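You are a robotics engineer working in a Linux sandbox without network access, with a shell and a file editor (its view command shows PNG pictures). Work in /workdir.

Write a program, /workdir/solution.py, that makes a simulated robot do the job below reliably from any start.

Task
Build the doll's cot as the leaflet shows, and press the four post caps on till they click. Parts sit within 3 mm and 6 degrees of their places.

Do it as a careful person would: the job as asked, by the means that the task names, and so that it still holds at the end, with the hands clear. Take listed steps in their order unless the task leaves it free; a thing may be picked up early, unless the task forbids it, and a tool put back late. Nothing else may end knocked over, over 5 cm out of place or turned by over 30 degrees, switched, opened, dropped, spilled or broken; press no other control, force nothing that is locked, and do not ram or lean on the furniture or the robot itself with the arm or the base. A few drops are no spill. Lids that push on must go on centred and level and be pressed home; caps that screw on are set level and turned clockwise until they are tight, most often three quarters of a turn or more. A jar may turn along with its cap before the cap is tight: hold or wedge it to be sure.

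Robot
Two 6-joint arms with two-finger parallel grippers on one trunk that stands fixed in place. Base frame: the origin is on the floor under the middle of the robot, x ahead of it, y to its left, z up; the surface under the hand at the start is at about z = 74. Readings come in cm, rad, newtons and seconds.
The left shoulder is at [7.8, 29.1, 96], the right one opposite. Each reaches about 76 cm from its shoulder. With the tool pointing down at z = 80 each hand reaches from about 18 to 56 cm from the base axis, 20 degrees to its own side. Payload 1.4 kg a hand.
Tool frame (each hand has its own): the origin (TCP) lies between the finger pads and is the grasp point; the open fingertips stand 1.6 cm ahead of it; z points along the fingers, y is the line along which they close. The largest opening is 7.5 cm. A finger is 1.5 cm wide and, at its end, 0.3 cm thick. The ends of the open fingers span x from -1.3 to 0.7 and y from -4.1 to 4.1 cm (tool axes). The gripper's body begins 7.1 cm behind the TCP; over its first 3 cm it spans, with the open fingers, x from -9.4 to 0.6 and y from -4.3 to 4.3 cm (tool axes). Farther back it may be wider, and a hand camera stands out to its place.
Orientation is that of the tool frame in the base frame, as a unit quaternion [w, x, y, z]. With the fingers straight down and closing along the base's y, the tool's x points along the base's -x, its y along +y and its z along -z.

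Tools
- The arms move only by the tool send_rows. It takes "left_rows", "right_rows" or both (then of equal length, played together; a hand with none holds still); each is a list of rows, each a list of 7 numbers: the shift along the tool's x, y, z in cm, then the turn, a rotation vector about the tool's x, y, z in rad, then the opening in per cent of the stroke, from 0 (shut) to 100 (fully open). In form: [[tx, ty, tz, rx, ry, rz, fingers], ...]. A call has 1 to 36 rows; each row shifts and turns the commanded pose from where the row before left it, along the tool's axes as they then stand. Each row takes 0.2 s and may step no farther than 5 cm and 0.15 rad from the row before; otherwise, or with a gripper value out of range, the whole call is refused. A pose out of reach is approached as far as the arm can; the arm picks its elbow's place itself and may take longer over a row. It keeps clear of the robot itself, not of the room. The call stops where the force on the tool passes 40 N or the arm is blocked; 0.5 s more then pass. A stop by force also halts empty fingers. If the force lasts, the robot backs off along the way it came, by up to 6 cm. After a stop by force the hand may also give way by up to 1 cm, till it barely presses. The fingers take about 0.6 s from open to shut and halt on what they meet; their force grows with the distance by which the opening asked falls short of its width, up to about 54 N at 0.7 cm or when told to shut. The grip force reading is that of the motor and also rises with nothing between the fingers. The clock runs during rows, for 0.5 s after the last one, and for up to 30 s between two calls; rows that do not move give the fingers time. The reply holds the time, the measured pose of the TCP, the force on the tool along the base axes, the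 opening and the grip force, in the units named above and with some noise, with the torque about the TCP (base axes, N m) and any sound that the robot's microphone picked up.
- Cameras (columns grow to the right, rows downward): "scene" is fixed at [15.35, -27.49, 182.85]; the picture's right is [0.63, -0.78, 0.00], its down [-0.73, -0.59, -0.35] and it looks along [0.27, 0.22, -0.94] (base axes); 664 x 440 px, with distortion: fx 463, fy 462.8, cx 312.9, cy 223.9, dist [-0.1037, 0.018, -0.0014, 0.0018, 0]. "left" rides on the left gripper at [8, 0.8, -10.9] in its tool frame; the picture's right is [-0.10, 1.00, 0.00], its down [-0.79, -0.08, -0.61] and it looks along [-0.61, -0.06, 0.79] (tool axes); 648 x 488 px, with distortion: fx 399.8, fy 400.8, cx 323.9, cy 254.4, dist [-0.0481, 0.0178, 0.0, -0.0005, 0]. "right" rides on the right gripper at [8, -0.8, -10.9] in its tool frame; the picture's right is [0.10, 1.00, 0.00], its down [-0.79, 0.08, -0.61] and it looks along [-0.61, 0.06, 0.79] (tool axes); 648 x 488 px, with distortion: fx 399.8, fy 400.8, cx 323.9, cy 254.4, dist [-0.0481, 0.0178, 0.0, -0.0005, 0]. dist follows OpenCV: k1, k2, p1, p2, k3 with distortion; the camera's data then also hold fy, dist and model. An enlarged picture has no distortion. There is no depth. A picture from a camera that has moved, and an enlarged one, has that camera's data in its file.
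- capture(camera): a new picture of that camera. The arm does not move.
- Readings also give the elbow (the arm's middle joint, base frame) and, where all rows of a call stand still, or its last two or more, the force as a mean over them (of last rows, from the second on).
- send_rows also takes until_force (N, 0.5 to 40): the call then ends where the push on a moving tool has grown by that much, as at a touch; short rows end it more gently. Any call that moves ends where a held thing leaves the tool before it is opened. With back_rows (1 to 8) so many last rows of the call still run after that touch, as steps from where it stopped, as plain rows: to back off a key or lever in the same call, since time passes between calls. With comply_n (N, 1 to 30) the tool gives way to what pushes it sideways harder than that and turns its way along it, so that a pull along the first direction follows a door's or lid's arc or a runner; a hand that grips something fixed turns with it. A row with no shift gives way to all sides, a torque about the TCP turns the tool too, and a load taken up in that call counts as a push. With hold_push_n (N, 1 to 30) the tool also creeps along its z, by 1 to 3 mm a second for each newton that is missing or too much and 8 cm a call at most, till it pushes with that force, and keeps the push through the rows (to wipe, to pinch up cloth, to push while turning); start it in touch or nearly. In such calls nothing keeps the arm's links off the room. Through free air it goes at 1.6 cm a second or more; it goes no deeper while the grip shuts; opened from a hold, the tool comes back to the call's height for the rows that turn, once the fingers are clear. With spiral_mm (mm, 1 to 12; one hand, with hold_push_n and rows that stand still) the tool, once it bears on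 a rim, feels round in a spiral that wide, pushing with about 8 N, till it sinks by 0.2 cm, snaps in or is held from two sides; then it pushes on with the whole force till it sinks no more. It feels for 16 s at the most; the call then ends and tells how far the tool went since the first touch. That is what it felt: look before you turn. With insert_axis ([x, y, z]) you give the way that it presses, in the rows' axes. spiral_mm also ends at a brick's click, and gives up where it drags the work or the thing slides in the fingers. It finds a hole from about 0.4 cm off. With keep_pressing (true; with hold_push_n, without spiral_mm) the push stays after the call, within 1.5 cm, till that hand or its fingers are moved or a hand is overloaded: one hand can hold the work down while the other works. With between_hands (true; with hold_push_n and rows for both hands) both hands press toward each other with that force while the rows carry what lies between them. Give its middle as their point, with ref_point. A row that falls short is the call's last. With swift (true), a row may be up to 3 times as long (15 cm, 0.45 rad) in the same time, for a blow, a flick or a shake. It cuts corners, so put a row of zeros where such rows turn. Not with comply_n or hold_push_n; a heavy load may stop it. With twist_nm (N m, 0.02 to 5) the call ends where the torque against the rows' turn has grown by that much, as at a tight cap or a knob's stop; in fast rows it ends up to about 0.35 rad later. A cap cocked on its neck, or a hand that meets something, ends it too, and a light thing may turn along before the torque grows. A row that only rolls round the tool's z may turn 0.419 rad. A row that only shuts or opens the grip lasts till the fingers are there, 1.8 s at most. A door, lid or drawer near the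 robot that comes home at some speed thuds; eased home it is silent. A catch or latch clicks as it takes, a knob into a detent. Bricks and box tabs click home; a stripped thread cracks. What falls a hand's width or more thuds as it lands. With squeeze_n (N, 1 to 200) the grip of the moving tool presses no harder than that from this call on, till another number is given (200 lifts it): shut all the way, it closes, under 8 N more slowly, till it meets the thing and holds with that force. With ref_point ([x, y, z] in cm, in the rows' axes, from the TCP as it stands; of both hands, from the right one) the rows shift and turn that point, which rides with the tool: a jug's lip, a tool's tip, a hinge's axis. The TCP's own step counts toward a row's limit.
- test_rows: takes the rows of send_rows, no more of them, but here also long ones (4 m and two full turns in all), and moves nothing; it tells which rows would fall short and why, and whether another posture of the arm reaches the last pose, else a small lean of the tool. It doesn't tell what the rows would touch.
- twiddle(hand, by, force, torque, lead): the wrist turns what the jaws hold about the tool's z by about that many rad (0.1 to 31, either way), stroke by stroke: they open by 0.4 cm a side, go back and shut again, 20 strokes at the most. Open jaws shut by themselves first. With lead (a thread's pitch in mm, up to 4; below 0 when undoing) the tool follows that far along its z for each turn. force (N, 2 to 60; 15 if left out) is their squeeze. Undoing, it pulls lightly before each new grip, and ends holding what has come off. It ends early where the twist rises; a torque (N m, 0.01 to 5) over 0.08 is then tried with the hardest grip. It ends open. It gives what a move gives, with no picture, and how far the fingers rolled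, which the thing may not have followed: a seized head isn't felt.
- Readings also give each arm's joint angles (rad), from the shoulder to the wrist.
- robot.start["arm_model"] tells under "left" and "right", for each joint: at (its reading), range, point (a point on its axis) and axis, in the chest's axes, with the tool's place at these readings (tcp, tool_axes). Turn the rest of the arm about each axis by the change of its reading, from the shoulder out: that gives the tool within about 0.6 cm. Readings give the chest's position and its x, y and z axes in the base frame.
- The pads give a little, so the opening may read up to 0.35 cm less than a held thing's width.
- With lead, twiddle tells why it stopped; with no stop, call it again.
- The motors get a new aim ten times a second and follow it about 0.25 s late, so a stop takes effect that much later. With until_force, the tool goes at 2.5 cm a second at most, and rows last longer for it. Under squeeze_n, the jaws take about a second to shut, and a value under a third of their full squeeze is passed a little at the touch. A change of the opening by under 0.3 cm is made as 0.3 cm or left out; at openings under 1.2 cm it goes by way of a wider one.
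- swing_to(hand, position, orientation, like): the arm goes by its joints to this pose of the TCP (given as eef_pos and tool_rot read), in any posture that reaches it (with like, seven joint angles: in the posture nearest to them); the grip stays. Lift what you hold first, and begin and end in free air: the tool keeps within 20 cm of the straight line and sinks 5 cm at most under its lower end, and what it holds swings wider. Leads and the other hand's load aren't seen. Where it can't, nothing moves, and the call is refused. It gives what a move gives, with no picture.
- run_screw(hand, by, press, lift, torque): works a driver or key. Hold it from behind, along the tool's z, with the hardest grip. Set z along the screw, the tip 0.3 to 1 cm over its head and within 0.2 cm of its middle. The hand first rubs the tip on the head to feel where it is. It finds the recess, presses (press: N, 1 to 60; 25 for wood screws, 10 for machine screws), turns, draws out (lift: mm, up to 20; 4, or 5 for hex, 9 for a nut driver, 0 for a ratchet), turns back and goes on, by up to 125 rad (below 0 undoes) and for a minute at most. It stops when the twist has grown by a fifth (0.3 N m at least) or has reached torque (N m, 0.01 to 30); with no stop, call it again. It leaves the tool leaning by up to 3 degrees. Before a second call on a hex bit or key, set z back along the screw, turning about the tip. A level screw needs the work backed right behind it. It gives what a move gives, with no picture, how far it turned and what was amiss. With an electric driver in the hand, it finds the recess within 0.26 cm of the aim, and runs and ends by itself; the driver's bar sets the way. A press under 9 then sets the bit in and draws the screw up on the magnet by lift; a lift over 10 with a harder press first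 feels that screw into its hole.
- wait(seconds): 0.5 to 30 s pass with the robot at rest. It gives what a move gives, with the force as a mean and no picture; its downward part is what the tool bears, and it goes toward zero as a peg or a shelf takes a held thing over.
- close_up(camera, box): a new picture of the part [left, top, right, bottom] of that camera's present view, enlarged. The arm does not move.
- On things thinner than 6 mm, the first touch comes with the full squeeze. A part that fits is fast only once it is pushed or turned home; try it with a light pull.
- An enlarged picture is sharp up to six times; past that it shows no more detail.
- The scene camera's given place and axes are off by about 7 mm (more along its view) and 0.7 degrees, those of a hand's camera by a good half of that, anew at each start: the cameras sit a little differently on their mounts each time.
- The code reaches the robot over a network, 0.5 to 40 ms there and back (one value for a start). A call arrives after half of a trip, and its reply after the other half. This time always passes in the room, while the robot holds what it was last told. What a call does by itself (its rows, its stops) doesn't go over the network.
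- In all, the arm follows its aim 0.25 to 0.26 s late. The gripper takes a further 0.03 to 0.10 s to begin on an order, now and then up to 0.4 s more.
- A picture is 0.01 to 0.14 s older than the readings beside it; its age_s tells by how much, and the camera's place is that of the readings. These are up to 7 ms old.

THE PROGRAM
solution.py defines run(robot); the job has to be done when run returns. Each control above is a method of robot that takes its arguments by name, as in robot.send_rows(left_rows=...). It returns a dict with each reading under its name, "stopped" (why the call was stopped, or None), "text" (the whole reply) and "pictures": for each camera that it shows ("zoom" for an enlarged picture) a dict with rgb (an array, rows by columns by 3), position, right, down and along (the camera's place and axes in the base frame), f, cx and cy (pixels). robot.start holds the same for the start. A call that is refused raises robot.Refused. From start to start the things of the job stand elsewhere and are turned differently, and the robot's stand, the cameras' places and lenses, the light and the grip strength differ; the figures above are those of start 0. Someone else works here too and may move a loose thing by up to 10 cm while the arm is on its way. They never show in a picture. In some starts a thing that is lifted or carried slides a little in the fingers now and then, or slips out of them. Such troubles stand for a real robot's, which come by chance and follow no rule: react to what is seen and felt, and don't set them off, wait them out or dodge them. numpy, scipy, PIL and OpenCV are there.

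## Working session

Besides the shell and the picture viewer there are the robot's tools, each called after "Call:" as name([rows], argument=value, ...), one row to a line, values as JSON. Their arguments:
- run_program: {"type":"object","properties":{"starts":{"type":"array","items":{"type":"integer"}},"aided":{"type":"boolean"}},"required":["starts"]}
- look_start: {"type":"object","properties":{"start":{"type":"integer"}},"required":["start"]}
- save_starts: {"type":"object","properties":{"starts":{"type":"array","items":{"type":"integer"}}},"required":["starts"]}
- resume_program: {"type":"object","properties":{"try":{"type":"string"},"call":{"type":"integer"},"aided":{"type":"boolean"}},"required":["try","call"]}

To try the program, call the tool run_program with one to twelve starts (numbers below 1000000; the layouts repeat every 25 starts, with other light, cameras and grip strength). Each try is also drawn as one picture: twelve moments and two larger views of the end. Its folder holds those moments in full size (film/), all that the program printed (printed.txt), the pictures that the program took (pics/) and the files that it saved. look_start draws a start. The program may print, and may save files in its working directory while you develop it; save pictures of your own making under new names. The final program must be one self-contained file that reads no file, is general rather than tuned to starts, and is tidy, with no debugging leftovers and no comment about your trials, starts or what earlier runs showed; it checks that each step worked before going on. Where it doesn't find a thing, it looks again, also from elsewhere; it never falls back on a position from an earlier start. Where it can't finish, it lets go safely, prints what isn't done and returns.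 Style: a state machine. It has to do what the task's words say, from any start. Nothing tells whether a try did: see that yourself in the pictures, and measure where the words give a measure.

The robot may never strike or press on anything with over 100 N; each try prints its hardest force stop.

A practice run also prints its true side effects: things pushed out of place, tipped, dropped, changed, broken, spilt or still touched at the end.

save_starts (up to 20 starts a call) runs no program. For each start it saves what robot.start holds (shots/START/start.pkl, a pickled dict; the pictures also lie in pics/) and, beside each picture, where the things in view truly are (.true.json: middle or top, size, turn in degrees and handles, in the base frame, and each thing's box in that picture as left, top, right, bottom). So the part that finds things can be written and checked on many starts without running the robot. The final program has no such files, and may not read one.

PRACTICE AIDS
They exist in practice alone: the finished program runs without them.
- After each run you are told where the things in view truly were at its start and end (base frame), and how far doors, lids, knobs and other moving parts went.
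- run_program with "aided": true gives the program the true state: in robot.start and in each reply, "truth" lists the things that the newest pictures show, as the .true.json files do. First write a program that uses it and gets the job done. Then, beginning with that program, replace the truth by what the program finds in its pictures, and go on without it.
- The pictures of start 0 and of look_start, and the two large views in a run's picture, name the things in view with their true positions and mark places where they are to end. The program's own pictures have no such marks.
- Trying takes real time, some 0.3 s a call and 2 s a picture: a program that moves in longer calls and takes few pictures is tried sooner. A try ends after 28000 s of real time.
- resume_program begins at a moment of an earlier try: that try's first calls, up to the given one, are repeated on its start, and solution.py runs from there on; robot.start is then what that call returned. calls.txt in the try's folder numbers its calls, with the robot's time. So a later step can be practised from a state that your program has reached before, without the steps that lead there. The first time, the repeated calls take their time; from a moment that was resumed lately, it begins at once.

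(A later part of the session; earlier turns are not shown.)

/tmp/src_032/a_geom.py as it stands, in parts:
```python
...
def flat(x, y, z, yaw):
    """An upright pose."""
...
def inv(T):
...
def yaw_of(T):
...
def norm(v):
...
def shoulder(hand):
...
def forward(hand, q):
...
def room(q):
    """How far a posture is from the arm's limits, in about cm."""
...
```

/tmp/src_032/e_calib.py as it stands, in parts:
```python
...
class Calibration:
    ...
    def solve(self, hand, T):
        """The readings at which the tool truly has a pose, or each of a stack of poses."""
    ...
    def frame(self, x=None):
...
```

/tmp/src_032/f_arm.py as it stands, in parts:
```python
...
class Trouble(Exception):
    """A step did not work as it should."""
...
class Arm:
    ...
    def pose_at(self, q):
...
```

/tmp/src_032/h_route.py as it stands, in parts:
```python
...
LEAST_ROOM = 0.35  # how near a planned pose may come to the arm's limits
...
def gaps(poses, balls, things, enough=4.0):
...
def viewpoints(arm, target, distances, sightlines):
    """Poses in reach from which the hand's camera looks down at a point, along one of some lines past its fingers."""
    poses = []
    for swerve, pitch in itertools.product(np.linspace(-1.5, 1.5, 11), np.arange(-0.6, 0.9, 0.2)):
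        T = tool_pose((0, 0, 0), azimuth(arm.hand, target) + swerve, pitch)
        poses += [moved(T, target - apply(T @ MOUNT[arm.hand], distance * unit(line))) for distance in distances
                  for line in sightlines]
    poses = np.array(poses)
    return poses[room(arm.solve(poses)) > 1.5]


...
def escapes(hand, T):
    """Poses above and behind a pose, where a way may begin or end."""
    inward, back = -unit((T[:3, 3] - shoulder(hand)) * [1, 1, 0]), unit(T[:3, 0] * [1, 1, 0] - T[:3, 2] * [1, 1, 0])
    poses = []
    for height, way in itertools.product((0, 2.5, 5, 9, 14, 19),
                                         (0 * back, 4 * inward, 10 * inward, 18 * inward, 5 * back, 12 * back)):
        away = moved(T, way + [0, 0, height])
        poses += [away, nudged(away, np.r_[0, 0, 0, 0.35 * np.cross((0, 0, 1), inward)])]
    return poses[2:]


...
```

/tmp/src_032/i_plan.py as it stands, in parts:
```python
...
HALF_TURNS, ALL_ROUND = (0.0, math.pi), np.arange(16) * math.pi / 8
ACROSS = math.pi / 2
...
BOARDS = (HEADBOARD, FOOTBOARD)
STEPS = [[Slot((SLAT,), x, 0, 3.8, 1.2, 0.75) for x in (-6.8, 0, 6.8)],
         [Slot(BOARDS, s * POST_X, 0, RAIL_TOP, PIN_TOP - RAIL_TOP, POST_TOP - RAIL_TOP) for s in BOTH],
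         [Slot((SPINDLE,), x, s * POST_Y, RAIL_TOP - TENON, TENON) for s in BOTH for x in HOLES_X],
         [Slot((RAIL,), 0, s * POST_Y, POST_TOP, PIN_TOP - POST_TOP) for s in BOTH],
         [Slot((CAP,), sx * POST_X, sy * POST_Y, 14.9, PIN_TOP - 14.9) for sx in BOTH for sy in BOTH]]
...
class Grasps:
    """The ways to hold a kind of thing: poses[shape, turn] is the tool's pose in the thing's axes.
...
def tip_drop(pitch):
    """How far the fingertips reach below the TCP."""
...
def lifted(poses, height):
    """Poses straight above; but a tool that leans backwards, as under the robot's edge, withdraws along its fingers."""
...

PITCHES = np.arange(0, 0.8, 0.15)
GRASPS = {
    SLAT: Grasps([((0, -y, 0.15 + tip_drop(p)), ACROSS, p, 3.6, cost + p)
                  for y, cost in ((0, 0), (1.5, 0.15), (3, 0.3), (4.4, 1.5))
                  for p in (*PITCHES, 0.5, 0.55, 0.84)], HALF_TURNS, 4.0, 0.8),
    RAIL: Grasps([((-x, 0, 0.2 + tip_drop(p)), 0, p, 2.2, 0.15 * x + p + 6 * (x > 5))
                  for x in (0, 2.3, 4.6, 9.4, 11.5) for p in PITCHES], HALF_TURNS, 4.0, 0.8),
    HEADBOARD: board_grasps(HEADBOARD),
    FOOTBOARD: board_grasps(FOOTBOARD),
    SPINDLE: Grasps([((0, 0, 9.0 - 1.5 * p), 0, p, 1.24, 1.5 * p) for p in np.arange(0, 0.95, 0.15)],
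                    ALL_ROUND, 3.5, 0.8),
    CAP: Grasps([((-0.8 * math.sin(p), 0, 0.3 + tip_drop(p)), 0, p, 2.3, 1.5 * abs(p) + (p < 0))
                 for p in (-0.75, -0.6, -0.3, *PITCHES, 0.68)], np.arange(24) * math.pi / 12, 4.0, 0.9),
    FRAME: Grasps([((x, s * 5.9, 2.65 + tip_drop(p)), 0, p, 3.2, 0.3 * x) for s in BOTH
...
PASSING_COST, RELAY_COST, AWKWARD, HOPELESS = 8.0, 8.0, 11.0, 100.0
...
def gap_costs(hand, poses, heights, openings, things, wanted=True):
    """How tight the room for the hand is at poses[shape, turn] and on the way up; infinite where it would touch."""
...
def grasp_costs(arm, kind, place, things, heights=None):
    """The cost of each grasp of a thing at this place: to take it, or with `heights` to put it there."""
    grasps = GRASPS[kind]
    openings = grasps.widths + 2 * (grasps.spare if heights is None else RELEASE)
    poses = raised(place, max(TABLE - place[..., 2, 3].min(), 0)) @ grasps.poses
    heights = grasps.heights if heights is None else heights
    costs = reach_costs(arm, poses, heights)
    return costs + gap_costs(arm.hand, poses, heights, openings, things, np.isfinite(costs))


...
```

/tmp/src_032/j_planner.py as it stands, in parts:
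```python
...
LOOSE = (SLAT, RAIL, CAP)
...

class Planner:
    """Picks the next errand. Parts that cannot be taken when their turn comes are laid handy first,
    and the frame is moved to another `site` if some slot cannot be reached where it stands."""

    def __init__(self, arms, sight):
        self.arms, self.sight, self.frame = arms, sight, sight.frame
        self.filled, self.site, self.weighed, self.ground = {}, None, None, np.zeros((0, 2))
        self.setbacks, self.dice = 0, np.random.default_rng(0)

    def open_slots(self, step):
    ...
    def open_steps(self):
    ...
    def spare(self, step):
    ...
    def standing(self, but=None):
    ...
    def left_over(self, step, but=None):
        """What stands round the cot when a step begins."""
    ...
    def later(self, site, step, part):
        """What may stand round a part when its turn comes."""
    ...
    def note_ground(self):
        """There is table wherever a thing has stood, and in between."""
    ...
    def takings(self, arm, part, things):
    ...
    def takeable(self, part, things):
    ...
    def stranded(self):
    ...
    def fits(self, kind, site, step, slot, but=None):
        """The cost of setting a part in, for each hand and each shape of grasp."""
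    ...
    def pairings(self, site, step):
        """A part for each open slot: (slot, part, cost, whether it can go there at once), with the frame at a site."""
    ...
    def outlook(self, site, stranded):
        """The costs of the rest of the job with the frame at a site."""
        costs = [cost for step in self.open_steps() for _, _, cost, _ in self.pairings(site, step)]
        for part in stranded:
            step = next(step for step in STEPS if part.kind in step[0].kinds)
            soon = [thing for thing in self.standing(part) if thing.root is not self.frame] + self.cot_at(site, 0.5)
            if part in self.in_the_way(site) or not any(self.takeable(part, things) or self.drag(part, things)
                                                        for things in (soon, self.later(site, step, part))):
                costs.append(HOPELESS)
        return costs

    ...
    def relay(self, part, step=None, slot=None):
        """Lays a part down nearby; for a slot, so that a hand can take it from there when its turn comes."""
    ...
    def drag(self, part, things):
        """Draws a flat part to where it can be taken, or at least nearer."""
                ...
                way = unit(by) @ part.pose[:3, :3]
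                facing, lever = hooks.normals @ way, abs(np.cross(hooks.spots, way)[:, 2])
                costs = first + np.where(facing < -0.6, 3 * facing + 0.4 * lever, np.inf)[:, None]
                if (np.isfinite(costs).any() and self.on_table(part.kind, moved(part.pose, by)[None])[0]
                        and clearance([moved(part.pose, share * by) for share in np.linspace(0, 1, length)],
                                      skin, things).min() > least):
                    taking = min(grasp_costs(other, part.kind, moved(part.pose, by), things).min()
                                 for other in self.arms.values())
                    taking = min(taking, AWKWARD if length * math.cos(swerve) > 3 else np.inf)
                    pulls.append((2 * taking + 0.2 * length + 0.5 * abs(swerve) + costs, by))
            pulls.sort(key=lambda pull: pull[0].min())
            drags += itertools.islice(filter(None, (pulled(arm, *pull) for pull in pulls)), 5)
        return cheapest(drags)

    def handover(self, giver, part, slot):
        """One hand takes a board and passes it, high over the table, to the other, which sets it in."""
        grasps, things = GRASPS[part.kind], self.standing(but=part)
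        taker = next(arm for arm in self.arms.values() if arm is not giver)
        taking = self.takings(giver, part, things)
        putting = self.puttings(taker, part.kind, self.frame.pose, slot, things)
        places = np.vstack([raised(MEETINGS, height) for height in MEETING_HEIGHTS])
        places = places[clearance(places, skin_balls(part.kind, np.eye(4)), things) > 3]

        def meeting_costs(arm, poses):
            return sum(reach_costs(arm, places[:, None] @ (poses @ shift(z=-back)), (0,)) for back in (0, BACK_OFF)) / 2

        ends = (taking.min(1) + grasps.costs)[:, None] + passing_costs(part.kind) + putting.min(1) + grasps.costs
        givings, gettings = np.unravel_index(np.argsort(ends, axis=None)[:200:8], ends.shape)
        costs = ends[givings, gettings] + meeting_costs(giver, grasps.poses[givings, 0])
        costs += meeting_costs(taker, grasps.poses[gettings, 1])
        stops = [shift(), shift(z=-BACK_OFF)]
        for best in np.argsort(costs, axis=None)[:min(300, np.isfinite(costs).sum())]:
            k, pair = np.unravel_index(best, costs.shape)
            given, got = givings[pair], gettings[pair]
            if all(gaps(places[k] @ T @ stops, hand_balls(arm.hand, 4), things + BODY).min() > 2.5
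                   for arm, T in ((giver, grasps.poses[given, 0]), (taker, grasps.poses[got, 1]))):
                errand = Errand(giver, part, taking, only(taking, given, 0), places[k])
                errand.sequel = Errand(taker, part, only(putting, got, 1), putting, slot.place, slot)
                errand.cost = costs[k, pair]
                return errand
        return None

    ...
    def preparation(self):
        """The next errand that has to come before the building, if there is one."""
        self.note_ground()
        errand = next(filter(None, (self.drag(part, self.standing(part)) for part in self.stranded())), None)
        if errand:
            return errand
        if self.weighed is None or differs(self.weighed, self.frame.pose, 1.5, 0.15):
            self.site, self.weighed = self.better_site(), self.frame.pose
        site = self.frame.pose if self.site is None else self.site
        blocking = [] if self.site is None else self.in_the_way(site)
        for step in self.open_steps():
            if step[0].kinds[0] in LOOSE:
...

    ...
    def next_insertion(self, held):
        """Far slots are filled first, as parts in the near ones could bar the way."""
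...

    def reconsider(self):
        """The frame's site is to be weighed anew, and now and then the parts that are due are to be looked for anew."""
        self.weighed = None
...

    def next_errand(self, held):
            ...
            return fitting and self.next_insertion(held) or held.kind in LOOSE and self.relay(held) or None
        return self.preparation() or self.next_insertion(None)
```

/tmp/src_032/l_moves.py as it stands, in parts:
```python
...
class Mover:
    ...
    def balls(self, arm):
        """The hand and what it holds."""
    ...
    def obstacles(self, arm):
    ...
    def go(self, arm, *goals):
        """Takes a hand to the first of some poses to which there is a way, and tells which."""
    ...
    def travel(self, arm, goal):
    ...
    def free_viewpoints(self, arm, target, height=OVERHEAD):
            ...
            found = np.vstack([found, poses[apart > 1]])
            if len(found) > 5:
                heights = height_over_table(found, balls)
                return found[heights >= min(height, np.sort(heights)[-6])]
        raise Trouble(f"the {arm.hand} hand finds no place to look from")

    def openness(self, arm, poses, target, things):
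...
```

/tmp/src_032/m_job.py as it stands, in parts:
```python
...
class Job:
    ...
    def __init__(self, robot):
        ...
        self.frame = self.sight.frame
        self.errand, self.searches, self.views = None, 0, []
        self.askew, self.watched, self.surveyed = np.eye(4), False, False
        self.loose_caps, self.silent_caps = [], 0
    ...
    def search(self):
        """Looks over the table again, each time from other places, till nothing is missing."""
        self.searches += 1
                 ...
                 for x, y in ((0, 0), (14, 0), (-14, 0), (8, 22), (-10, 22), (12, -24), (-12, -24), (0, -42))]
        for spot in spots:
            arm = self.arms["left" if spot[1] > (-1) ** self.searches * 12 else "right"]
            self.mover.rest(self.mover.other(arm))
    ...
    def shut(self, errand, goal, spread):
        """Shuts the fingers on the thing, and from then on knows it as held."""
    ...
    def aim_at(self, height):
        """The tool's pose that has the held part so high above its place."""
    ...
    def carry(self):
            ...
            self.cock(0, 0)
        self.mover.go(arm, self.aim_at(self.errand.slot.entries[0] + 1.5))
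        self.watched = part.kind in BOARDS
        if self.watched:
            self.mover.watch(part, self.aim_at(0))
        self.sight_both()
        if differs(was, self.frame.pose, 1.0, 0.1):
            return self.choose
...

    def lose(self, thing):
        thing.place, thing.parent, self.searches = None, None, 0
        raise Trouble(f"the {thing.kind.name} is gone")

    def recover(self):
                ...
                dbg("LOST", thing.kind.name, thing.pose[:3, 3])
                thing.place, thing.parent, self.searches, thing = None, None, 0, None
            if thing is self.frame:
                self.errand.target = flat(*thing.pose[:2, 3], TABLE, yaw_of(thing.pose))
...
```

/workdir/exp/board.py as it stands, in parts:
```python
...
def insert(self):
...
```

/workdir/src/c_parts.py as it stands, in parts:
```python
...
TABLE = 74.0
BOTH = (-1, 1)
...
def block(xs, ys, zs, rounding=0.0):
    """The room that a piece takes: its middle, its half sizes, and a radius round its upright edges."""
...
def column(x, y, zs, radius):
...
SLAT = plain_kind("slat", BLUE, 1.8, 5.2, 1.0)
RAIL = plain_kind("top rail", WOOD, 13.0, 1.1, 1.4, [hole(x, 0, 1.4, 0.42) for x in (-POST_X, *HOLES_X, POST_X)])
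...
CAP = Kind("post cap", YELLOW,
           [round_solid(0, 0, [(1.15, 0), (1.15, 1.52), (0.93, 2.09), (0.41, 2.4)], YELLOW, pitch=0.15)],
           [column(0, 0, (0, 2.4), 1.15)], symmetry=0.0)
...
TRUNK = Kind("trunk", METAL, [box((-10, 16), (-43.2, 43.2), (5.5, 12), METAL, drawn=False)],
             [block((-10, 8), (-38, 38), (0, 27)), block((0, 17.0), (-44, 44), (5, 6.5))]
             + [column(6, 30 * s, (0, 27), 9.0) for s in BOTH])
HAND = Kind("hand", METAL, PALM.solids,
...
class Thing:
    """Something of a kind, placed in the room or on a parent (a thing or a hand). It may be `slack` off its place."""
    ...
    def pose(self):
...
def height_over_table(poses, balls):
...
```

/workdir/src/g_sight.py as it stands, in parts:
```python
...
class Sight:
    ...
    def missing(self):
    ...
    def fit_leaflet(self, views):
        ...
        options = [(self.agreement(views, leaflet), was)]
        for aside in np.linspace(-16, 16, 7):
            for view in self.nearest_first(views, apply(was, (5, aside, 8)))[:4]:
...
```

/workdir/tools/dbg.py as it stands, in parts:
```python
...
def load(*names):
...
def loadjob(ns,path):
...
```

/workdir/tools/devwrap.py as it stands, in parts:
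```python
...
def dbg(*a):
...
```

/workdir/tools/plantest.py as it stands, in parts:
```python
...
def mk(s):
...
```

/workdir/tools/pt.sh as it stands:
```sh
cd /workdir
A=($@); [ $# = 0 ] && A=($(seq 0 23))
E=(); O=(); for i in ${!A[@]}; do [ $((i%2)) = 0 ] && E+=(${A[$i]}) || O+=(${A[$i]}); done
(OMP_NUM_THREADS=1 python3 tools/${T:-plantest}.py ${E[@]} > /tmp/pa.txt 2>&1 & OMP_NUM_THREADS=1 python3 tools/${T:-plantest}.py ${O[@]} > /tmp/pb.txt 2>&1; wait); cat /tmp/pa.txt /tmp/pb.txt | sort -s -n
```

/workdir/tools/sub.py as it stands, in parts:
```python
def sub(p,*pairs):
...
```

```bash
cd /workdir; cat > /tmp/e3.py <<'E'
import sys; sys.path.insert(0,'tools')
from sub import sub
sub('src/g_sight.py','np.linspace(-16, 16, 7)','np.linspace(-16, 16, 17)')
sub('src/i_plan.py',
'''    SLAT: Grasps([((0, -y, 0.15 + tip_drop(p)), ACROSS, p, 3.6, cost + p)
                  for y, cost in ((0, 0), (1.5, 0.15), (3, 0.3), (4.4, 1.5))
                  for p in (*PITCHES, 0.5, 0.55, 0.84)], HALF_TURNS, 4.0, 0.8),
    RAIL: Grasps([((-x, 0, 0.2 + tip_drop(p)), 0, p, 2.2, 0.15 * x + p + 6 * (x > 5))
                  for x in (0, 2.3, 4.6, 9.4, 11.5) for p in PITCHES], HALF_TURNS, 4.0, 0.8),
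''','''    SLAT: Grasps([((0, -y, 0.15 + tip_drop(p)), ACROSS, p, 3.6, cost + p)
                  for y, cost in ((0, 0), (1.5, 0.15), (3, 0.3), (4.4, 1.5)) for p in (*PITCHES, 0.5, 0.55, 0.84)]
                 + [((0, y, 0.15 + tip_drop(p)), ACROSS, p, 3.6, 2 + 0.3 * y - p)
                    for y in (0, 2, 4) for p in (0, *BACKWARDS) if y or p], HALF_TURNS, 4.0, 0.8),
    RAIL: Grasps([((-x, 0, 0.2 + tip_drop(p)), 0, p, 2.2, 0.15 * x + p + 6 * (x > 5))
                  for x in (0, 2.3, 4.6, 9.4, 11.5) for p in PITCHES]
                 + [((x, 0, 0.2 + tip_drop(p)), 0, p, 2.2, 2 + 0.15 * x - p + 6 * (x > 5))
                    for x in (0, 2.3, 4.6, 7.6, 9.4) for p in BACKWARDS], HALF_TURNS, 4.0, 0.8),
''',
'PITCHES = np.arange(0, 0.8, 0.15)\n','PITCHES, BACKWARDS = np.arange(0, 0.8, 0.15), (-0.75, -0.6, -0.3)\n',
'for p in (-0.75, -0.6, -0.3, *PITCHES, 0.68)','for p in (*BACKWARDS, *PITCHES, 0.68)')
sub('src/i_plan.py','for y in (0, 2, 4) for p in (0, *BACKWARDS) if y or p]','for y in (0, 2, 4) for p in BACKWARDS]')
E
python3 /tmp/e3.py; cat > /tmp/t8.py <<'E'
import sys; sys.path.insert(0,'tools')
from dbg import *
import os,time
ns=load(); ns['dbg']=lambda *a:None
globals().update({k:v for k,v in ns.items() if not k.startswith('__')})
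d='runs/032_start308'
for s in ['state_1006_choose','state_1030_choose','state_1054_choose']:
    job,_,_=loadjob(ns,f'{d}/{s}.pk'); P=job.planner
    rail=[t for t in job.sight.kit if t.kind is RAIL and t.parent is None][0]
    print(s,rail.pose[:3,3],yaw_of(rail.pose))
    for things in (P.standing(rail),[t for t in P.standing(rail) if t.kind is not CAP]):
        c=grasp_costs(job.arms['right'],RAIL,rail.pose,things).min(1)
        print([(GRASPS[RAIL].poses[k,0,0,3].round(1),GRASPS[RAIL].pitches[k].round(2),c[k].round(1)) for k in np.flatnonzero(np.isfinite(c))])
    t0=time.time(); e=P.next_errand(None)
    print(type(e).__name__,e and (e.thing.kind.name,e.grasp[:3,3],e.target[:3,3],e.cost),time.time()-t0)
E
python3 /tmp/t8.py; python3 /tmp/t7.py runs/032_start308
```

```text
state_1006_choose [ 13.541 -44.924  74.033] 1.0891954649411661
[]
[]
Drag ('top rail', array([-3.872,  1.869,  2.498]), array([ 22.594, -40.677,  74.033]), np.float64(1.857976477560931)) 0.2529933452606201
state_1030_choose [ 15.5   -41.549  74.152] 1.1096440956362104
[(np.float64(4.6), np.float64(-0.3), np.float64(20.0))]
[(np.float64(4.6), np.float64(-0.3), np.float64(20.0)), (np.float64(9.4), np.float64(-0.6), np.float64(6.6))]
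Drag ('top rail', array([-13.672,  -0.295,   2.516]), array([ 16.28 , -34.592,  74.152]), np.float64(0.7013892953999203)) 0.35599589347839355
state_1054_choose [ 18.351 -36.191  74.119] 0.961566097388337
[(np.float64(2.3), np.float64(-0.3), np.float64(16.2)), (np.float64(4.6), np.float64(-0.3), np.float64(1.7)), (np.float64(7.6), np.float64(-0.3), np.float64(13.9))]
[(np.float64(2.3), np.float64(-0.6), np.float64(1.8)), (np.float64(2.3), np.float64(-0.3), np.float64(16.2)), (np.float64(4.6), np.float64(-0.6), np.float64(0.8)), (np.float64(4.6), np.float64(-0.3), np.float64(1.7)), (np.float64(7.6), np.float64(-0.6), np.float64(0.8)), (np.float64(7.6), np.float64(-0.3), np.float64(1.0)), (np.float64(9.4), np.float64(-0.6), np.float64(1.4)), (np.float64(9.4), np.float64(-0.3), np.float64(0.8))]
Errand ('top rail', array([4.6  , 0.   , 1.855]), array([ 28., -41.,  74.]), np.float64(7.821749414736711)) 10.802329778671265
032 308 0.56(57,-10,-0.16) -> 0.88(58,-2,-0.16) 4s | 0.35(56,-11,-0.15) -> 0.63(57,-3,-0.16) 5s |
```

```bash
cd /workdir; cat > /tmp/e4.py <<'E'
import sys; sys.path.insert(0,'tools')
from sub import sub
sub('src/m_job.py',
'''        self.errand, self.searches, self.views = None, 0, []
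''','''        self.errand, self.searches, self.views, self.lost_at = None, 0, [], []
''',
'''        """Looks over the table again, each time from other places, till nothing is missing."""''',
'''        """Looks where a thing got lost and over the table, each time from other places, till nothing is missing."""''',
'''        for spot in spots:
            arm = self.arms["left"''','''        for spot in 2 * self.lost_at + spots:
            arm = self.arms["left"''',
'''    def lose(self, thing):
        thing.place, thing.parent, self.searches = None, None, 0
        raise''','''    def forget(self, thing):
        self.lost_at = [np.r_[thing.pose[:2, 3], TABLE]]
        thing.place, thing.parent, self.searches = None, None, 0

    def lose(self, thing):
        self.forget(thing)
        raise''',
'''                thing.place, thing.parent, self.searches, thing = None, None, 0, None
''','''                self.forget(thing)
                thing = None
''',
'''        self.mover.go(arm, self.aim_at(self.errand.slot.entries[0] + 1.5))
        self.watched = part.kind in BOARDS
''','''        self.watched = part.kind in BOARDS
        # A board that has slid in the fingers shows only to the other hand, so it first stops higher up if it can.
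        *higher, low = (self.aim_at(self.errand.slot.entries[0] + height) for height in (3.2, 2.4, 1.5))
        self.mover.go(arm, *(T for T in higher if self.watched and room(arm.solve(T)) > 2 * LEAST_ROOM), low)
''')
sub('src/h_route.py',
'''    poses = []
    for height, way in itertools.product((0, 2.5, 5, 9, 14, 19),
                                         (0 * back, 4 * inward, 10 * inward, 18 * inward, 5 * back, 12 * back)):
''','''    ways, poses = [0 * back, 4 * inward, 10 * inward, 18 * inward, 5 * back, 12 * back], []
    if T[0, 3] < 32 and T[2, 3] < TABLE + 12:
        ways += [np.array([ahead, 0, 0]) for ahead in (5, 11)]
    for height, way in itertools.product((0, 2.5, 5, 9, 14, 19), ways):
''',
'"""Poses above and behind a pose, where a way may begin or end."""','"""Poses where a way may begin or end: above and behind a pose, and ahead of it if it is at the robot\'s edge."""')
sub('src/j_planner.py',
'''                    taking = min(taking, AWKWARD if length * math.cos(swerve) > 3 else np.inf)
''','''                    far = norm((part.pose[:3, 3] - shoulder(arm.hand))[:2]) > 32
                    taking = min(taking, AWKWARD if far and length * math.cos(swerve) > 3 else np.inf)
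''',
'''    def reconsider(self):''','''    def making_room(self):
        """Lays aside a loose part that keeps the hands from one that is due."""
        for part, other in itertools.product(self.spare(self.open_steps()[0]), self.standing()):
            rest = [thing for thing in self.standing(part) if thing is not other]
            if (other.kind in LOOSE and other.parent is None and self.takeable(part, rest)
                    and not self.takeable(part, self.standing(part))):
                errand = self.relay(other)
                if errand and self.takeable(part, rest + [Thing(other.kind, errand.target, slack=0.5)]):
                    return errand
        return None

    def reconsider(self):''',
'return self.preparation() or self.next_insertion(None)','return self.preparation() or self.next_insertion(None) or self.making_room()')
E
python3 /tmp/e4.py; cat > /tmp/t9.py <<'E'
import sys; sys.path.insert(0,'tools')
from dbg import *
import os,time
ns=load(); ns['dbg']=lambda *a:None
globals().update({k:v for k,v in ns.items() if not k.startswith('__')})
d='runs/032_start308'
job,_,_=loadjob(ns,f'{d}/state_1054_choose.pk'); P=job.planner
t0=time.time(); print('room',P.making_room(),time.time()-t0)
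e=P.next_errand(None); arm=e.arm; rail=e.thing
def put(T):
    F=forward('right',arm.solve(T)); x,y,z,w=Rotation.from_matrix(F[:3,:3]).as_quat()
    job.link.readings=dict(job.link.readings); job.link.readings.update({'right_eef_pos':F[:3,3],'right_tool_rot':[w,x,y,z],'right_opening':2.2})
G=rail.pose@e.grasp
def swing(way,speed=3):
    for q in way: print('   via',arm.pose_at(q)[:3,3].round(1)); put(arm.pose_at(q))
arm.swing=swing
print('go'); job.mover.go(arm,lifted(G,4))
put(lifted(G,4)); rail.place,rail.parent=inv(e.grasp),arm
print(arm.pose[:3,3],gaps(arm.pose,job.mover.balls(arm),job.mover.obstacles(arm)))
job.mover.travel(arm,lifted(e.target@e.grasp,4))
E
python3 /tmp/t9.py; awk 'length>120 && !/^ *dbg\(/' src/*.py
```

```text
room None 0.03426384925842285
go
   via [ 21.7 -31.4  80. ]
[ 21.692 -31.403  79.971] [-0.527]
   via [ 21.7 -31.4  94. ]
   via [ 14.8 -41.2 103. ]
   via [ 33.1 -43.9  88.9]
   via [ 33.1 -43.9  79.9]
```

```bash
cd /workdir; time T=dry bash tools/pt.sh 2>&1 | cut -c1-220
```

```text
0: drag:slat set_: cap set_:rame t t t hand:oard d d e e e <held spindle enter 30> <placed spindle 15> e e e e e <frame carry 55> l l <frame carry 86> <frame enter 82> p p p p {The cot is built.} [4014, 583] 63s
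1: drag:slat set_:rame t t t d <frame dip 90> d e e e <frame enter 97> <held spindle enter 26> <placed spindle 5> e e e e e <frame carry 81> l l p <frame carry 93> <frame enter 96> p p p {The cot is built.} [3545, 556] 3
2: set_:rail set_: cap set_:rame t t t hand:oard d d e e e e e e e <held spindle enter 30> <placed spindle 14> e <frame carry 74> <frame enter 71> l l p p p p {The cot is built.} [3983, 608] 45s
3: set_: cap set_:rame t t t d hand:oard d e e e e e e e e <frame carry 98> <frame carry 97> <frame enter 96> l l <frame carry 77> <frame enter 76> p p p p {The cot is built.} [3849, 602] 52s
4: set_:slat t t t d d e e e e e e e e <frame carry 78> <frame enter 96> l l p p p p {The cot is built.} [3509, 547] 39s
5: drag:slat t t t d d e e e e <frame carry 88> <frame enter 82> e e e e <frame carry 74> l l p p p p {The cot is built.} [3444, 528] 15s
6: set_:rame <gap grip 0.0> set_: cap t t t d d e e e e e e e <frame enter 90> e <frame carry 75> l l p p p p {The cot is built.} [3614, 562] 68s
7: set_:rame t t t d d e e e <frame enter 97> <held spindle enter 24> e e e e e <frame carry 70> <frame carry 99> <frame enter 95> l l p p p p {The cot is built.} [3548, 543] 41s
8: <gap grip -0.4> set_: cap t t t d hand:oard d e e e e e e e e <frame carry 70> <frame enter 95> l l p p p p {The cot is built.} [3644, 555] 41s
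9: set_:rame t t t d d e e e e e e e e <frame carry 62> <frame carry 99> <frame enter 99> l l <frame carry 77> <frame enter 75> p p p p {The cot is built.} [3494, 545] 36s
10: drag:slat set_: cap set_:rame drag:slat t t t <frame dip 99> d d e e e e e e e e <frame carry 62> <frame carry 99> <frame enter 97> l l p p p p {The cot is built.} [3798, 593] 45s
11: set_:rame t t t d d e e e e e e <held spindle carry 28> <held spindle enter 22> e e l l <frame carry 77> <frame enter 75> p p p p {The cot is built.} [3573, 552] 39s
12: set_: cap set_:rame t t t d d <frame carry 98> <frame enter 92> e e e e e e e e <frame carry 65> <frame carry 98> <frame enter 96> l l p p p p {The cot is built.} [3584, 563] 34s
13: drag:slat set_:slat set_:rame t t t d {Setback: the right hand finds no place to look from.} {Not done: 1 headboard or footboard, 8 spindle, 2 top rail, 4 post cap} [1997, 247] 41s
14: set_:rame t t t <frame dip 72> <frame dip 80> d d e e e e e e e e <frame carry 71> <frame enter 95> l l p p p <frame enter 99> p {The cot is built.} [3584, 545] 32s
15: set_: cap set_:rame t t t d d e e e e e e e e <frame carry 83> l l p <frame carry 77> <frame enter 76> p p p {The cot is built.} [3579, 557] 43s
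16: set_: cap set_:rame t t t d d e e e e e <frame enter 79> e e e <frame carry 99> <frame enter 98> l l <frame carry 77> <frame enter 77> p p p p {The cot is built.} [3619, 565] 39s
17: t t t d d e e e e e e e e l l <frame carry 77> <frame enter 76> p p p p {The cot is built.} [3319, 519] 16s
18: drag:slat set_:slat set_:rail set_: cap set_:rame t t t d <gap seat 0.1> d e e e e e e e e <frame carry 60> <frame carry 98> <frame enter 96> l l <frame carry 77> <frame enter 75> p p p p {The cot is built.} [4304, 6
19: t t t d d e e e e e e e e <frame carry 80> l l <frame carry 99> <frame enter 96> p p p p {The cot is built.} [3325, 525] 28s
20: set_:rame t t t d d e e e e e e e e <frame carry 79> l l <frame carry 77> <frame enter 75> p p p p {The cot is built.} [3646, 544] 60s
21: drag:rail set_:rame t t drag:rail t d d <frame carry 48> <placed spindle 0> e <frame enter 95> e e e <held spindle enter 27> <placed spindle 5> e e e e <frame carry 62> <frame carry 98> <frame enter 95> l l <frame ca
22: t t t d d e e e e e e e e <frame carry 93> l l p p p p {The cot is built.} [3326, 524] 30s
23: set_: cap set_:rame t t t hand:oard d d <frame carry 53> <frame enter 52> e e e e e e <held spindle enter 31> <placed spindle 14> e <held spindle carry 26> <frame enter 99> <held spindle enter 19> e <frame carry 78> 
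real	9m16.855s
user	16m51.669s
sys	0m36.494s
```

```bash
cd /workdir; cat tools/dry.py; sed -n 95,145p src/c_parts.py
```

```text
"""dry run: perfect arms, things where believed; checks routes, reach, visibility"""
import sys,time,traceback; sys.path.insert(0,'/workdir/tools')
from dbg import *
ns=load(); globals().update(ns)
L=pickle.load(open('/workdir/layouts.pk','rb'))
START=pickle.load(open('/workdir/shots/0/start.pkl','rb'))
ns['dbg']=lambda *a:None; ns['truth_error']=lambda *a:None
OUT=[]; ns['print']=lambda *a: OUT.append('{'+' '.join(map(str,a))+'}')
ns['FRICTION'][:]=0; ns['STIFFNESS'][:]=1e9
PIC=Picture(START['pictures']['right'])
Arm.q=property(lambda s:s._q if hasattr(s,'_q') else inverse(s.hand,rest_pose(s.hand)))
Arm.opening=property(lambda s:getattr(s,'_o',7.5))
Arm.find_aim=lambda s:None
ROWS=[0,0]
def send(self,aims,still=0):
    aims=np.reshape(aims,(-1,6)); job=JOB[0]; ROWS[0]+=len(aims)+still; ROWS[1]+=1
    if len(aims):
        if room(aims).min()<0.0: OUT.append(f'<reach {STATE[0]} {room(aims).min():.1f}>')
        if STATE[0] not in('survey',):
          e=job.errand; P=self.pose_at(aims)
          g=clearance(P,hand_balls(self.hand,self.opening),[t for t in job.sight.known(but=job.mover.load(self)) if not(e and t is e.thing and STATE[0] in('drag','grip','hand_over'))]).min()
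          if g<0.1: OUT.append(f'<gap {STATE[0]} {g:.1f}>')
        self._q=self.aim=aims[-1]
    w=job.errand.width if job.errand else 0
    self._o=max(self.grip*.075,w if self.grip==0 else 0)
Arm.send=send
def press(self,f,p,rows=3): JOB[0].link.heard+='snap'; self.send([self.solve(raised(self.pose,-0.35 if STATE[0]!='seat' else 0))])
Arm.press=press
Sight.look=lambda s,arm: View(s.calibration,arm.hand,arm.q,arm.opening,PIC)
class F: hits=colour=count=100; share=1; x=np.zeros(6); good=lambda *a:True
def count(view,group,rest):
    sc=view.scene(group+rest); n=0
    for i in range(len(group)):
        o=Outline(PIC,sc,i,most=300); n+=(~o.faint).sum()
    return n
def sf(s,view,wide=False):
    n=count(view,[s.frame]+[t for t in s.kit if t.kind is RAIL and t.parent is s.frame],s.known(but=[s.frame]))
    if wide and n<100: OUT.append(f'<frame {STATE[0]} {n}>')
    return F if n>=50 else None
def sl(s,view,root,wide=True):
    g=s.group(root); n=count(view,g,s.known(but=g))
    if n<40: OUT.append(f'<loose {root.kind.name} {STATE[0]} {n}>')
    return F if n>=30 else None
def sh(s,view,part):
    n=count(view,[part],s.known(but=[part]))
    if n<35: OUT.append(f'<held {part.kind.name} {STATE[0]} {n}>')
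    return F if n>=25 else None
def fp(s,view,part,askew=False):
    n=count(view,[part],s.known(but=[part]))
    if n<25: OUT.append(f'<placed {part.kind.name} {n}>')
    f=F(); f.count=n; f.good=lambda *a:n>=25
    return f
Sight.sight_frame,Sight.sight_loose,Sight.sight_held,Sight.fit_placed=sf,sl,sh,fp
Sight.take_stock=lambda s,v:True
Calibration.learn_touch=lambda *a:None
JOB=[None]; STATE=['']
class R: start=dict(START,t=0); Refused=KeyError
for s in map(int,sys.argv[1:]):
    t0=time.time(); JOB[0]=job=Job(R); OUT.clear(); ROWS[:]=0,0
    for t,p in zip(job.sight.kit,L[s]): t.place=p
    job.calibration.put_frame(job.frame.place,np.ones(3)*.1)
    job.views=[job.sight.look(a) for a in job.arms.values()]
    state=job.calibrate
    try:
      while state:
        STATE[0]=state.__name__
        if STATE[0] in('drag','set_down','hand_over'): OUT.append(STATE[0][:4]+':'+job.errand.thing.kind.name[-4:])
        if STATE[0]=="go_on": OUT.append(job.errand.thing.kind.name[-1])
        state=job.step(state)
    except Exception: OUT.append(traceback.format_exc()[-600:])
    o=[x for i,x in enumerate(OUT) if i==0 or x!=OUT[i-1] or len(x)==1]
    print(f"{s}:",' '.join(o),ROWS,f"{time.time()-t0:.0f}s",flush=True)
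                            (-4.2, 0.62, -5.86, 2.01, 0.31), (-7.1, 0.62, -9.4, 2.4, 0.45)])
# Where the back of a finger juts out beyond those sections.
HEEL = ((-5.6, -4.7), (-6.5, -5.3), (-7.4, -5.8), (-8.3, -6.2))


def finger_body(side):
    rings = [[(x, side * y, z) for x in (front, back) for y in (outer, inner)]
             for z, front, back, outer, inner in FINGER_SECTIONS]
    return [Solid(rings[i] + rings[i + 1], METAL, drawn=i < 3, pitch=0.12) for i in range(4)]


FINGERS = {side: Body(finger_body(side)) for side in BOTH}
PALM = Body([box((-9.4, 0.6), (-4.3, 4.3), (-10, -6.4), METAL, drawn=False)])


def hand_scene(mount, opening):
    """The fingers and the palm as their own camera sees them."""
    tool = inv(mount)
    return [(FINGERS[side], tool @ shift(y=side * opening / 2)) for side in BOTH] + [(PALM, tool)]


def finger_balls():
    """Balls (x, y, z, radius) that fill the finger on the +y side of a shut hand."""
    balls, z = [], 1.48
    while z > -7:
        front, back, outer, inner = (np.interp(-z, -FINGER_SECTIONS[:, 0], FINGER_SECTIONS[:, k]) for k in range(1, 5))
        radius = (outer - inner) / 2
        pitch = max(0.5, 1.3 * radius)
        balls += [(x, inner + radius, z, radius)
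                  for x in np.linspace(front - radius, back + radius, 1 + int((front - back) / pitch))]
        z -= pitch
    return np.array(balls + [(x, 1.45, z, 1.0) for x, z in HEEL])


FINGER_BALLS = finger_balls()
PALM_BALLS = np.array([(x, y, -7.75, 0.85) for x in np.linspace(-8.6, -0.2, 8) for y in np.linspace(-3.55, 3.55, 6)]
                      + [(-7.9, y, -9.6, 1.6) for y in (-1, 1)]
                      + [(-4.4, 0, z, r) for z, r in ((-9.8, 3.2), (-12, 3.4), (-15, 3.6), (-18, 4.5), (-23, 4.5))]
                      + [(x, 0, -12, 1.3) for x in (0.5, 2.5, 4.5, 6.5)])


def hand_balls(hand, opening):
    finger = FINGER_BALLS + [0, opening / 2, 0, 0]
    return np.vstack([finger, finger * [1, -1, 1, 1], PALM_BALLS, np.r_[apply(MOUNT[hand], (0, 0, -1.2)), 2.1]])


def guarded(balls):
    """The balls of a hand that the robot keeps clear of its own body: not those of the fingers' backs."""
    return balls[(balls[:, 0] > -0.7) | (balls[:, 2] < -7.1)]
```

```bash
cd /workdir; cat > /tmp/e5.py <<'E'
import sys; sys.path.insert(0,'tools')
from sub import sub
sub('src/l_moves.py',
'''            if len(found) > 5:
                heights = height_over_table(found, balls)
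                return found[heights >= min(height, np.sort(heights)[-6])]
        raise Trouble(f"the {arm.hand} hand finds no place to look from")
''','''            dbg("viewpoints", len(found))
            if len(found) > 5:
                break
        if not len(found):
            raise Trouble(f"the {arm.hand} hand finds no place to look from")
        heights = height_over_table(found, balls)
        return found[heights >= min(height, np.sort(heights)[-6:][0])]
''')
E
python3 /tmp/e5.py; sed -e "s/ns\['dbg'\]=lambda \*a:None;/ns['dbg']=lambda *a:OUT.append(f'v{a[1]}') if a[0]=='viewpoints' and a[1]<30 else None;/" tools/dry.py > tools/dry2.py; T=dry2 bash tools/pt.sh 13 8
cat > /tmp/t10.py <<'E'
import sys; sys.path.insert(0,'tools')
from plantest import *
P=mk(0); arm=P.arms['right']
def tab():
    for x in (15.5,16.5,18,20,22):
        print(x,[round(grasp_costs(arm,CAP,flat(x,y,TABLE,0),[]).min(),1) for y in (0,-5,-10,-15,-20,-30,-40)])
tab()
TRUNK.blocks=np.vstack([TRUNK.blocks,block((0,15.5),(-43,43),(5.5,12))]); tab()
E
python3 /tmp/t10.py
```

```text
8: v17 <gap grip -0.4> set_: cap t t t v14 d hand:oard v28 v17 d e e e e e e e e <frame carry 70> <frame enter 95> l l p p p p {The cot is built.} [3644, 555] 36s
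13: drag:slat set_:slat set_:rame t t t v24 v9 d v26 v0 v5 d e e e e e e e e <frame carry 83> l l p p p p {The cot is built.} [3855, 570] 34s
15.5 [np.float64(5.4), np.float64(5.4), np.float64(5.3), np.float64(5.3), np.float64(5.3), np.float64(inf), np.float64(5.3)]
16.5 [np.float64(1.2), np.float64(1.1), np.float64(1.1), np.float64(1.0), np.float64(1.0), np.float64(inf), np.float64(1.0)]
18 [np.float64(0.8), np.float64(0.7), np.float64(0.7), np.float64(0.7), np.float64(0.6), np.float64(1.0), np.float64(0.6)]
20 [np.float64(0.7), np.float64(0.6), np.float64(0.6), np.float64(0.6), np.float64(0.6), np.float64(0.6), np.float64(0.6)]
22 [np.float64(0.5), np.float64(0.5), np.float64(0.6), np.float64(0.6), np.float64(0.6), np.float64(0.6), np.float64(0.6)]
15.5 [np.float64(5.4), np.float64(5.4), np.float64(5.3), np.float64(5.3), np.float64(5.3), np.float64(inf), np.float64(5.3)]
16.5 [np.float64(1.2), np.float64(1.1), np.float64(1.1), np.float64(1.0), np.float64(1.0), np.float64(inf), np.float64(1.0)]
18 [np.float64(0.8), np.float64(0.7), np.float64(0.7), np.float64(0.7), np.float64(0.6), np.float64(1.0), np.float64(0.6)]
20 [np.float64(0.7), np.float64(0.7), np.float64(0.6), np.float64(0.6), np.float64(0.6), np.float64(0.6), np.float64(0.6)]
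22 [np.float64(0.7), np.float64(0.6), np.float64(0.6), np.float64(0.6), np.float64(0.6), np.float64(0.6), np.float64(0.6)]
```

```bash
cd /workdir; cat > /tmp/e6.py <<'E'
import sys; sys.path.insert(0,'tools')
from sub import sub
sub('src/c_parts.py',
'''             [block((-10, 8), (-38, 38), (0, 27)), block((0, 17.0), (-44, 44), (5, 6.5))]
             + [column(6, 30 * s, (0, 27), 9.0) for s in BOTH])''',
'''             [block((-10, 8), (-38, 38), (0, 27)), block((0, 17.0), (-44, 44), (5, 6.5)),
              block((0, 15.5), (-43, 43), (5.5, 12)), *(column(6, 30 * s, (0, 27), 9.0) for s in BOTH)])''')
sub('src/m_job.py',
'''        *higher, low = (self.aim_at(self.errand.slot.entries[0] + height) for height in (3.2, 2.4, 1.5))
        self.mover.go(arm, *(T for T in higher if self.watched and room(arm.solve(T)) > 2 * LEAST_ROOM), low)
''','''        heights = (3.2, 2.4, 1.5) if self.watched and self.planner.setbacks % 2 == 0 else (1.5,)
        *higher, low = (self.aim_at(self.errand.slot.entries[0] + height) for height in heights)
        self.mover.go(arm, *(T for T in higher if room(arm.solve(T)) > 2 * LEAST_ROOM), low)
''')
sub('src/l_moves.py','''            dbg("viewpoints", len(found))
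''','')
E
python3 /tmp/e6.py; python3 /tmp/t9.py; sed -e "s/if g<0.1: OUT.append(f'<gap {STATE\[0\]} {g:.1f}>')/if g<0.1: OUT.append(f'<gap {STATE[0]} {g:.1f}>'+str([(t.kind.name,t.pose[:3,3].round(1),clearance(P,hand_balls(self.hand,self.opening),[t]).round(1)) for t in job.sight.known(but=[e.thing]) if clearance(P,hand_balls(self.hand,self.opening),[t]).min()<0.1])+str(P[:,:3,3].round(1))+str(e.thing.pose[:3,3])+str([f.name for f in traceback.extract_stack()[2:]]))/" tools/dry.py > tools/dry2.py; T=dry2 bash tools/pt.sh 6 8
```

```text
room None 0.040437936782836914
go
   via [ 21.7 -31.4  80. ]
[ 21.692 -31.403  79.971] [-0.527]
   via [ 32.7 -31.4  82.5]
   via [ 21.7 -31.4  94. ]
   via [ 14.8 -41.2 103. ]
   via [ 32.3 -44.4 107. ]
   via [ 33.1 -43.9  79.9]
 [17.6 -7.9 77. ]
 [18.3 -8.  78. ]
 [19.  -8.2 79. ]
 [19.5 -8.3 79.7]
 [19.6 -8.3 80. ]][16.459 -7.655 74.   ]['grip', 'glide', 'follow', 'send'] set_: cap t t t d d e e e e e e e <frame enter 90> e <frame carry 75> l l p p p p {The cot is built.} [3611, 562] 64s
 [ 20.2 -29.4  77. ]
 [ 20.9 -29.3  78. ]
 [ 21.6 -29.1  79. ]
 [ 22.1 -29.1  79.7]
 [ 22.2 -29.   80. ]][ 19.091 -29.602  74.   ]['grip', 'glide', 'follow', 'send'] set_: cap t t t d hand:oard d e e e e e e e e <frame carry 70> <frame enter 95> l l p p p p {The cot is built.} [3640, 554] 38s
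6: set_:rame <gap grip 0.0>[('post cap', array([24.8, -8.7, 74. ]), array([0. , 0.5, 1.3, 2.1, 2.7, 2.9]))][[17.1 -7.8 76.2]
8: <gap grip -0.4>[('post cap', array([ 27. , -26.9,  74. ]), array([-0.4,  0.3,  1.2,  2.1,  2.7,  2.9]))][[ 19.7 -29.5  76.2]
```

```bash
cd /workdir; cat > /tmp/e7.py <<'E'
import sys; sys.path.insert(0,'tools')
from sub import sub
sub('src/i_plan.py',
'''    return costs + gap_costs(arm.hand, poses, heights, openings, things, np.isfinite(costs))
''','''    costs = costs + gap_costs(arm.hand, poses, heights, openings, things, np.isfinite(costs))
    # Fingers that lean backwards lie low over the table, where they could meet a neighbour as they shut.
    low = np.isfinite(costs) & (grasps.pitches[:, None] < 0)
    return costs + np.where(low, gap_costs(arm.hand, poses, (0,), grasps.widths, things, low) / 4, 0)
''')
E
python3 /tmp/e7.py; T=dry bash tools/pt.sh 6 8 0 3 | cut -c1-250
```

```text
0: drag:slat set_: cap set_:rame t t t hand:oard d d e e e <held spindle enter 30> <placed spindle 15> e e e e e <frame carry 55> l l <frame carry 86> <frame enter 82> p p p p {The cot is built.} [3975, 585] 53s
3: set_: cap set_:rame t t t d hand:oard d e e e e e e e e <frame carry 98> <frame carry 97> <frame enter 96> l l <frame carry 77> <frame enter 76> p p p p {The cot is built.} [3849, 602] 53s
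6: set_:rame t t t d d e e e e e e e <frame enter 90> e <frame carry 75> l l p p p {Setback: there is no way to go on.} <frame approach 62> <loose post cap approach 30> set_: cap <frame approach 65> p {The cot is built.} [3673, 570] 131s
8: t t t d hand:oard d e e e e e e e e <frame carry 70> <frame enter 95> l l set_: cap p p p p {The cot is built.} [3725, 554] 43s
```

```bash
cd /workdir; cat tools/plantest.py | head -30; cat > /tmp/t11.py <<'E'
import sys; sys.path.insert(0,'tools')
from shove import *
P=mk(6); 
ns['dbg']=lambda *a:None
t0=time.time()
while P.open_steps():
    e=P.next_errand(None)
    if not e: break
    if e.sequel: e=e.sequel
    if e.slot:
        P.filled={s:p for s,p in P.filled.items() if p is not e.thing}
        P.filled[e.slot]=e.thing; e.thing.place,e.thing.parent=e.target,P.frame
    else: print(e.thing.kind.name,e.thing.pose[:3,3],e.target[:3,3],time.time()-t0); e.thing.place=e.target
print(len(P.filled),P.site,time.time()-t0)
if P.open_steps():
  step=P.open_steps()[0]; part=P.spare(step)[0]; print(part.pose[:3,3],P.pairings(P.frame.pose,step)[0][2:])
  for a in P.arms.values(): print(P.takings(a,part,P.standing(part)).min(1))
  print(P.fits(CAP,P.frame.pose,step,P.open_slots(step)[0],part))
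  print(P.relay(part),P.relay(part,step,P.open_slots(step)[0]))
E
python3 /tmp/t11.py
```

```text
"""planner only: teleports things"""
import sys,time; sys.path.insert(0,'/workdir/tools')
from dbg import *
ns=load(); globals().update(ns)
L=pickle.load(open('/workdir/layouts.pk','rb'))
class R: start=pickle.load(open('/workdir/shots/0/start.pkl','rb'))
def mk(s):
    link,cal=Link(R),Calibration(); arms={h:Arm(link,cal,h) for h in SIDE}; sight=Sight(link,cal)
    for t,p in zip(sight.kit,L[s]): t.place=p
    return Planner(arms,sight)
def pit(e): return f"{e.arm.hand[0]}{math.acos(min(1,-e.grasp[2,2])):.2f}"
if __name__=='__main__':
  for s in map(int,sys.argv[1:]):
    P=mk(s); t0=time.time(); out=f"{s}:"
    last=None; n=0
    while P.open_steps():
        e=P.preparation() if n<15 else None
        if e:
            d=to_vec(inv(e.thing.pose)@e.target); n+=1
            out+=f" [{'DRAG ' if isinstance(e,Drag) else ''}{e.thing.kind.name} {pit(e)} {norm(d[:3]):.0f}cm {np.degrees(d[5]):.0f}d c{e.cost:.0f}]"; e.thing.place=e.target
            continue
        e=P.next_insertion(None)
        if not e: out+=f" STUCK {P.open_steps()[0][0].kinds[0].name} {len(P.open_slots(P.open_steps()[0]))}"; st=P.open_steps()[0]
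        if not e:
            for sl,pt in zip(P.open_slots(st),P.spare(st)): P.filled[sl]=pt; pt.place,pt.parent=sl.place,P.frame
            continue
        if e.thing.kind is not last: out+=" |"; last=e.thing.kind
        out+=" "+pit(e)+f"/{e.cost:.0f}"
        if e.sequel: e=e.sequel; out+=">"+pit(e)
        P.filled[e.slot]=e.thing; e.thing.place,e.thing.parent=e.target,P.frame
frame [ 35.984 -13.788  74.   ] [ 39.5 -16.   74. ] 36.60927653312683
18 None 81.19542908668518
[16.463 -7.636 74.   ] (np.float64(11.010682715086247), np.False_)
[inf inf inf inf inf inf inf inf inf inf]
[inf inf inf inf inf inf inf inf inf inf]
[[  inf   inf   inf   inf   inf   inf   inf   inf   inf   inf]
 [  inf   inf   inf 3.014 2.786 2.664 2.561 2.756 3.087 2.928]]
None None
```

```bash
cd /workdir; cat > /tmp/e8.py <<'E'
import sys; sys.path.insert(0,'tools')
from sub import sub
sub('src/j_planner.py',
('    def making_room(self):','    def reconsider(self):'),'',
' or self.next_insertion(None) or self.making_room()',' or self.next_insertion(None)',
'''    def handover(self, giver, part, slot):''','''    def making_room(self, part):
        """Lays aside a loose part that keeps the hands from another one and would not be gone in time."""
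        for other in self.left_over(step_of(part), part):
            rest = [thing for thing in self.standing(part) if thing is not other]
            if other.kind in LOOSE and other.parent is None and self.takeable(part, rest):
                errand = self.relay(other)
                if errand and self.takeable(part, rest + [Thing(other.kind, errand.target, slack=0.5)]):
                    return errand
        return None

    def handover(self, giver, part, slot):''',
'''        errand = next(filter(None, (self.drag(part, self.standing(part)) for part in self.stranded())), None)
        if errand:
            return errand
''','''        for part in self.stranded():
            errand = self.drag(part, self.standing(part)) or self.making_room(part)
            if errand:
                return errand
''',
'''            step = next(step for step in STEPS if part.kind in step[0].kinds)
            soon =''','''            soon =''',
'self.later(site, step, part))):\n                costs.append','self.later(site, step_of(part), part))):\n                costs.append',
'''class Planner:''','''def step_of(part):
    return next(step for step in STEPS if part.kind in step[0].kinds)


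class Planner:''')
E
cat tools/sub.py; python3 /tmp/e8.py; grep -n "def reconsider" -B3 -A3 src/j_planner.py; T=dry bash tools/pt.sh 6 8 13 21 | cut -c1-250
```

```text
def sub(p,*pairs):
    p='/workdir/'+p; s=open(p).read()
    for a,b in zip(pairs[::2],pairs[1::2]):
        if isinstance(a,tuple): i=s.index(a[0]); a=s[i:s.index(a[1],i+1) if a[1] else None]
        assert s.count(a)==1,(p,a,s.count(a)); s=s.replace(a,b)
    open(p,'w').write(s)
359-                    return errand
360-        return None
361-
362:    def reconsider(self):
363-        """The frame's site is to be weighed anew, and now and then the parts that are due are to be looked for anew."""
364-        self.weighed = None
365-        for part in self.spare(self.open_steps()[0]):
6: set_:rame t t t d d e e e e e e e <frame enter 90> e <frame carry 75> l l p p p {Setback: there is no way to go on.} <frame approach 66> p {The cot is built.} [3439, 550] 133s
8: set_: cap t t t d hand:oard d e e e e e e e e <frame carry 70> <frame enter 95> l l p p p p {The cot is built.} [3745, 572] 40s
13: drag:slat set_:slat set_:rame t t t d d e e e e e e e e <frame carry 83> l l p p p p {The cot is built.} [3855, 570] 34s
21: drag:rail set_:rame t t drag:rail t d d <frame carry 48> <placed spindle 0> e <frame enter 95> e e e <held spindle enter 27> <placed spindle 5> e e e e <frame carry 62> <frame carry 98> <frame enter 95> l l <frame carry 77> <frame enter 75> p <fr
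```

```bash
cd /workdir; cat > /tmp/t12.py <<'E'
import sys; sys.path.insert(0,'tools')
from plantest import *
P=mk(6); P.note_ground()
caps=[t for t in P.standing() if t.kind is CAP]; print([c.pose[:2,3] for c in caps],P.frame.pose[:2,3],yaw_of(P.frame.pose))
part=min(caps,key=lambda c:c.pose[0,3])
def best(things): return [round(grasp_costs(a,CAP,part.pose,things).min(),1) for a in P.arms.values()]
print(best(P.standing(part)),best([]))
for o in P.standing(part):
    b=best([t for t in P.standing(part) if t is not o])
    if b!=best(P.standing(part)): print(o.kind.name,o.pose[:2,3],b)
print([(t.kind.name,t.pose[:2,3]) for t in P.stranded()])
e=P.next_errand(None); print(e.thing.kind.name,e.target[:3,3],yaw_of(e.target)); e.thing.place=e.target
print(best(P.standing(part)),best([t for t in P.standing(part) if t.kind is not CAP]))
print([(t.kind.name,t.pose[:2,3]) for t in P.stranded()])
E
python3 /tmp/t12.py
```

```text
[array([ 23.615, -20.002]), array([24.778, -8.681]), array([ 17.439, -49.41 ]), array([16.463, -7.636])] [ 35.984 -13.788] 1.567458241923494
[np.float64(inf), np.float64(inf)] [np.float64(1.9), np.float64(1.6)]
[('post cap', array([16.463, -7.636]))]
frame [ 39.5 -16.   74. ] 1.5707963267948966
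[np.float64(inf), np.float64(inf)] [np.float64(inf), np.float64(2.3)]
[('post cap', array([16.463, -7.636]))]
```

```bash
cd /workdir; cat >> /tmp/t12.py <<'E'
for o in P.left_over(step_of(part),part):
    rest=[t for t in P.standing(part) if t is not o]
    if o.kind in LOOSE:
        print(o.kind.name,o.pose[:2,3],best(rest),P.takeable(part,rest))
        if P.takeable(part,rest):
            e=P.relay(o); print(e and (e.target[:2,3],best(rest+[Thing(o.kind,e.target,slack=.5)])),[round(P.takings(a,o,P.standing(o)).min(),1) for a in P.arms.values()])
E
python3 /tmp/t12.py | tail -6
```

```text
[np.float64(inf), np.float64(inf)] [np.float64(inf), np.float64(2.3)]
[('post cap', array([16.463, -7.636]))]
post cap [ 23.615 -20.002] [np.float64(inf), np.float64(inf)] False
post cap [24.778 -8.681] [np.float64(inf), np.float64(2.3)] True
(array([25., -8.]), [np.float64(inf), np.float64(inf)]) [np.float64(0.5), np.float64(0.6)]
post cap [ 17.439 -49.41 ] [np.float64(inf), np.float64(inf)] False
```

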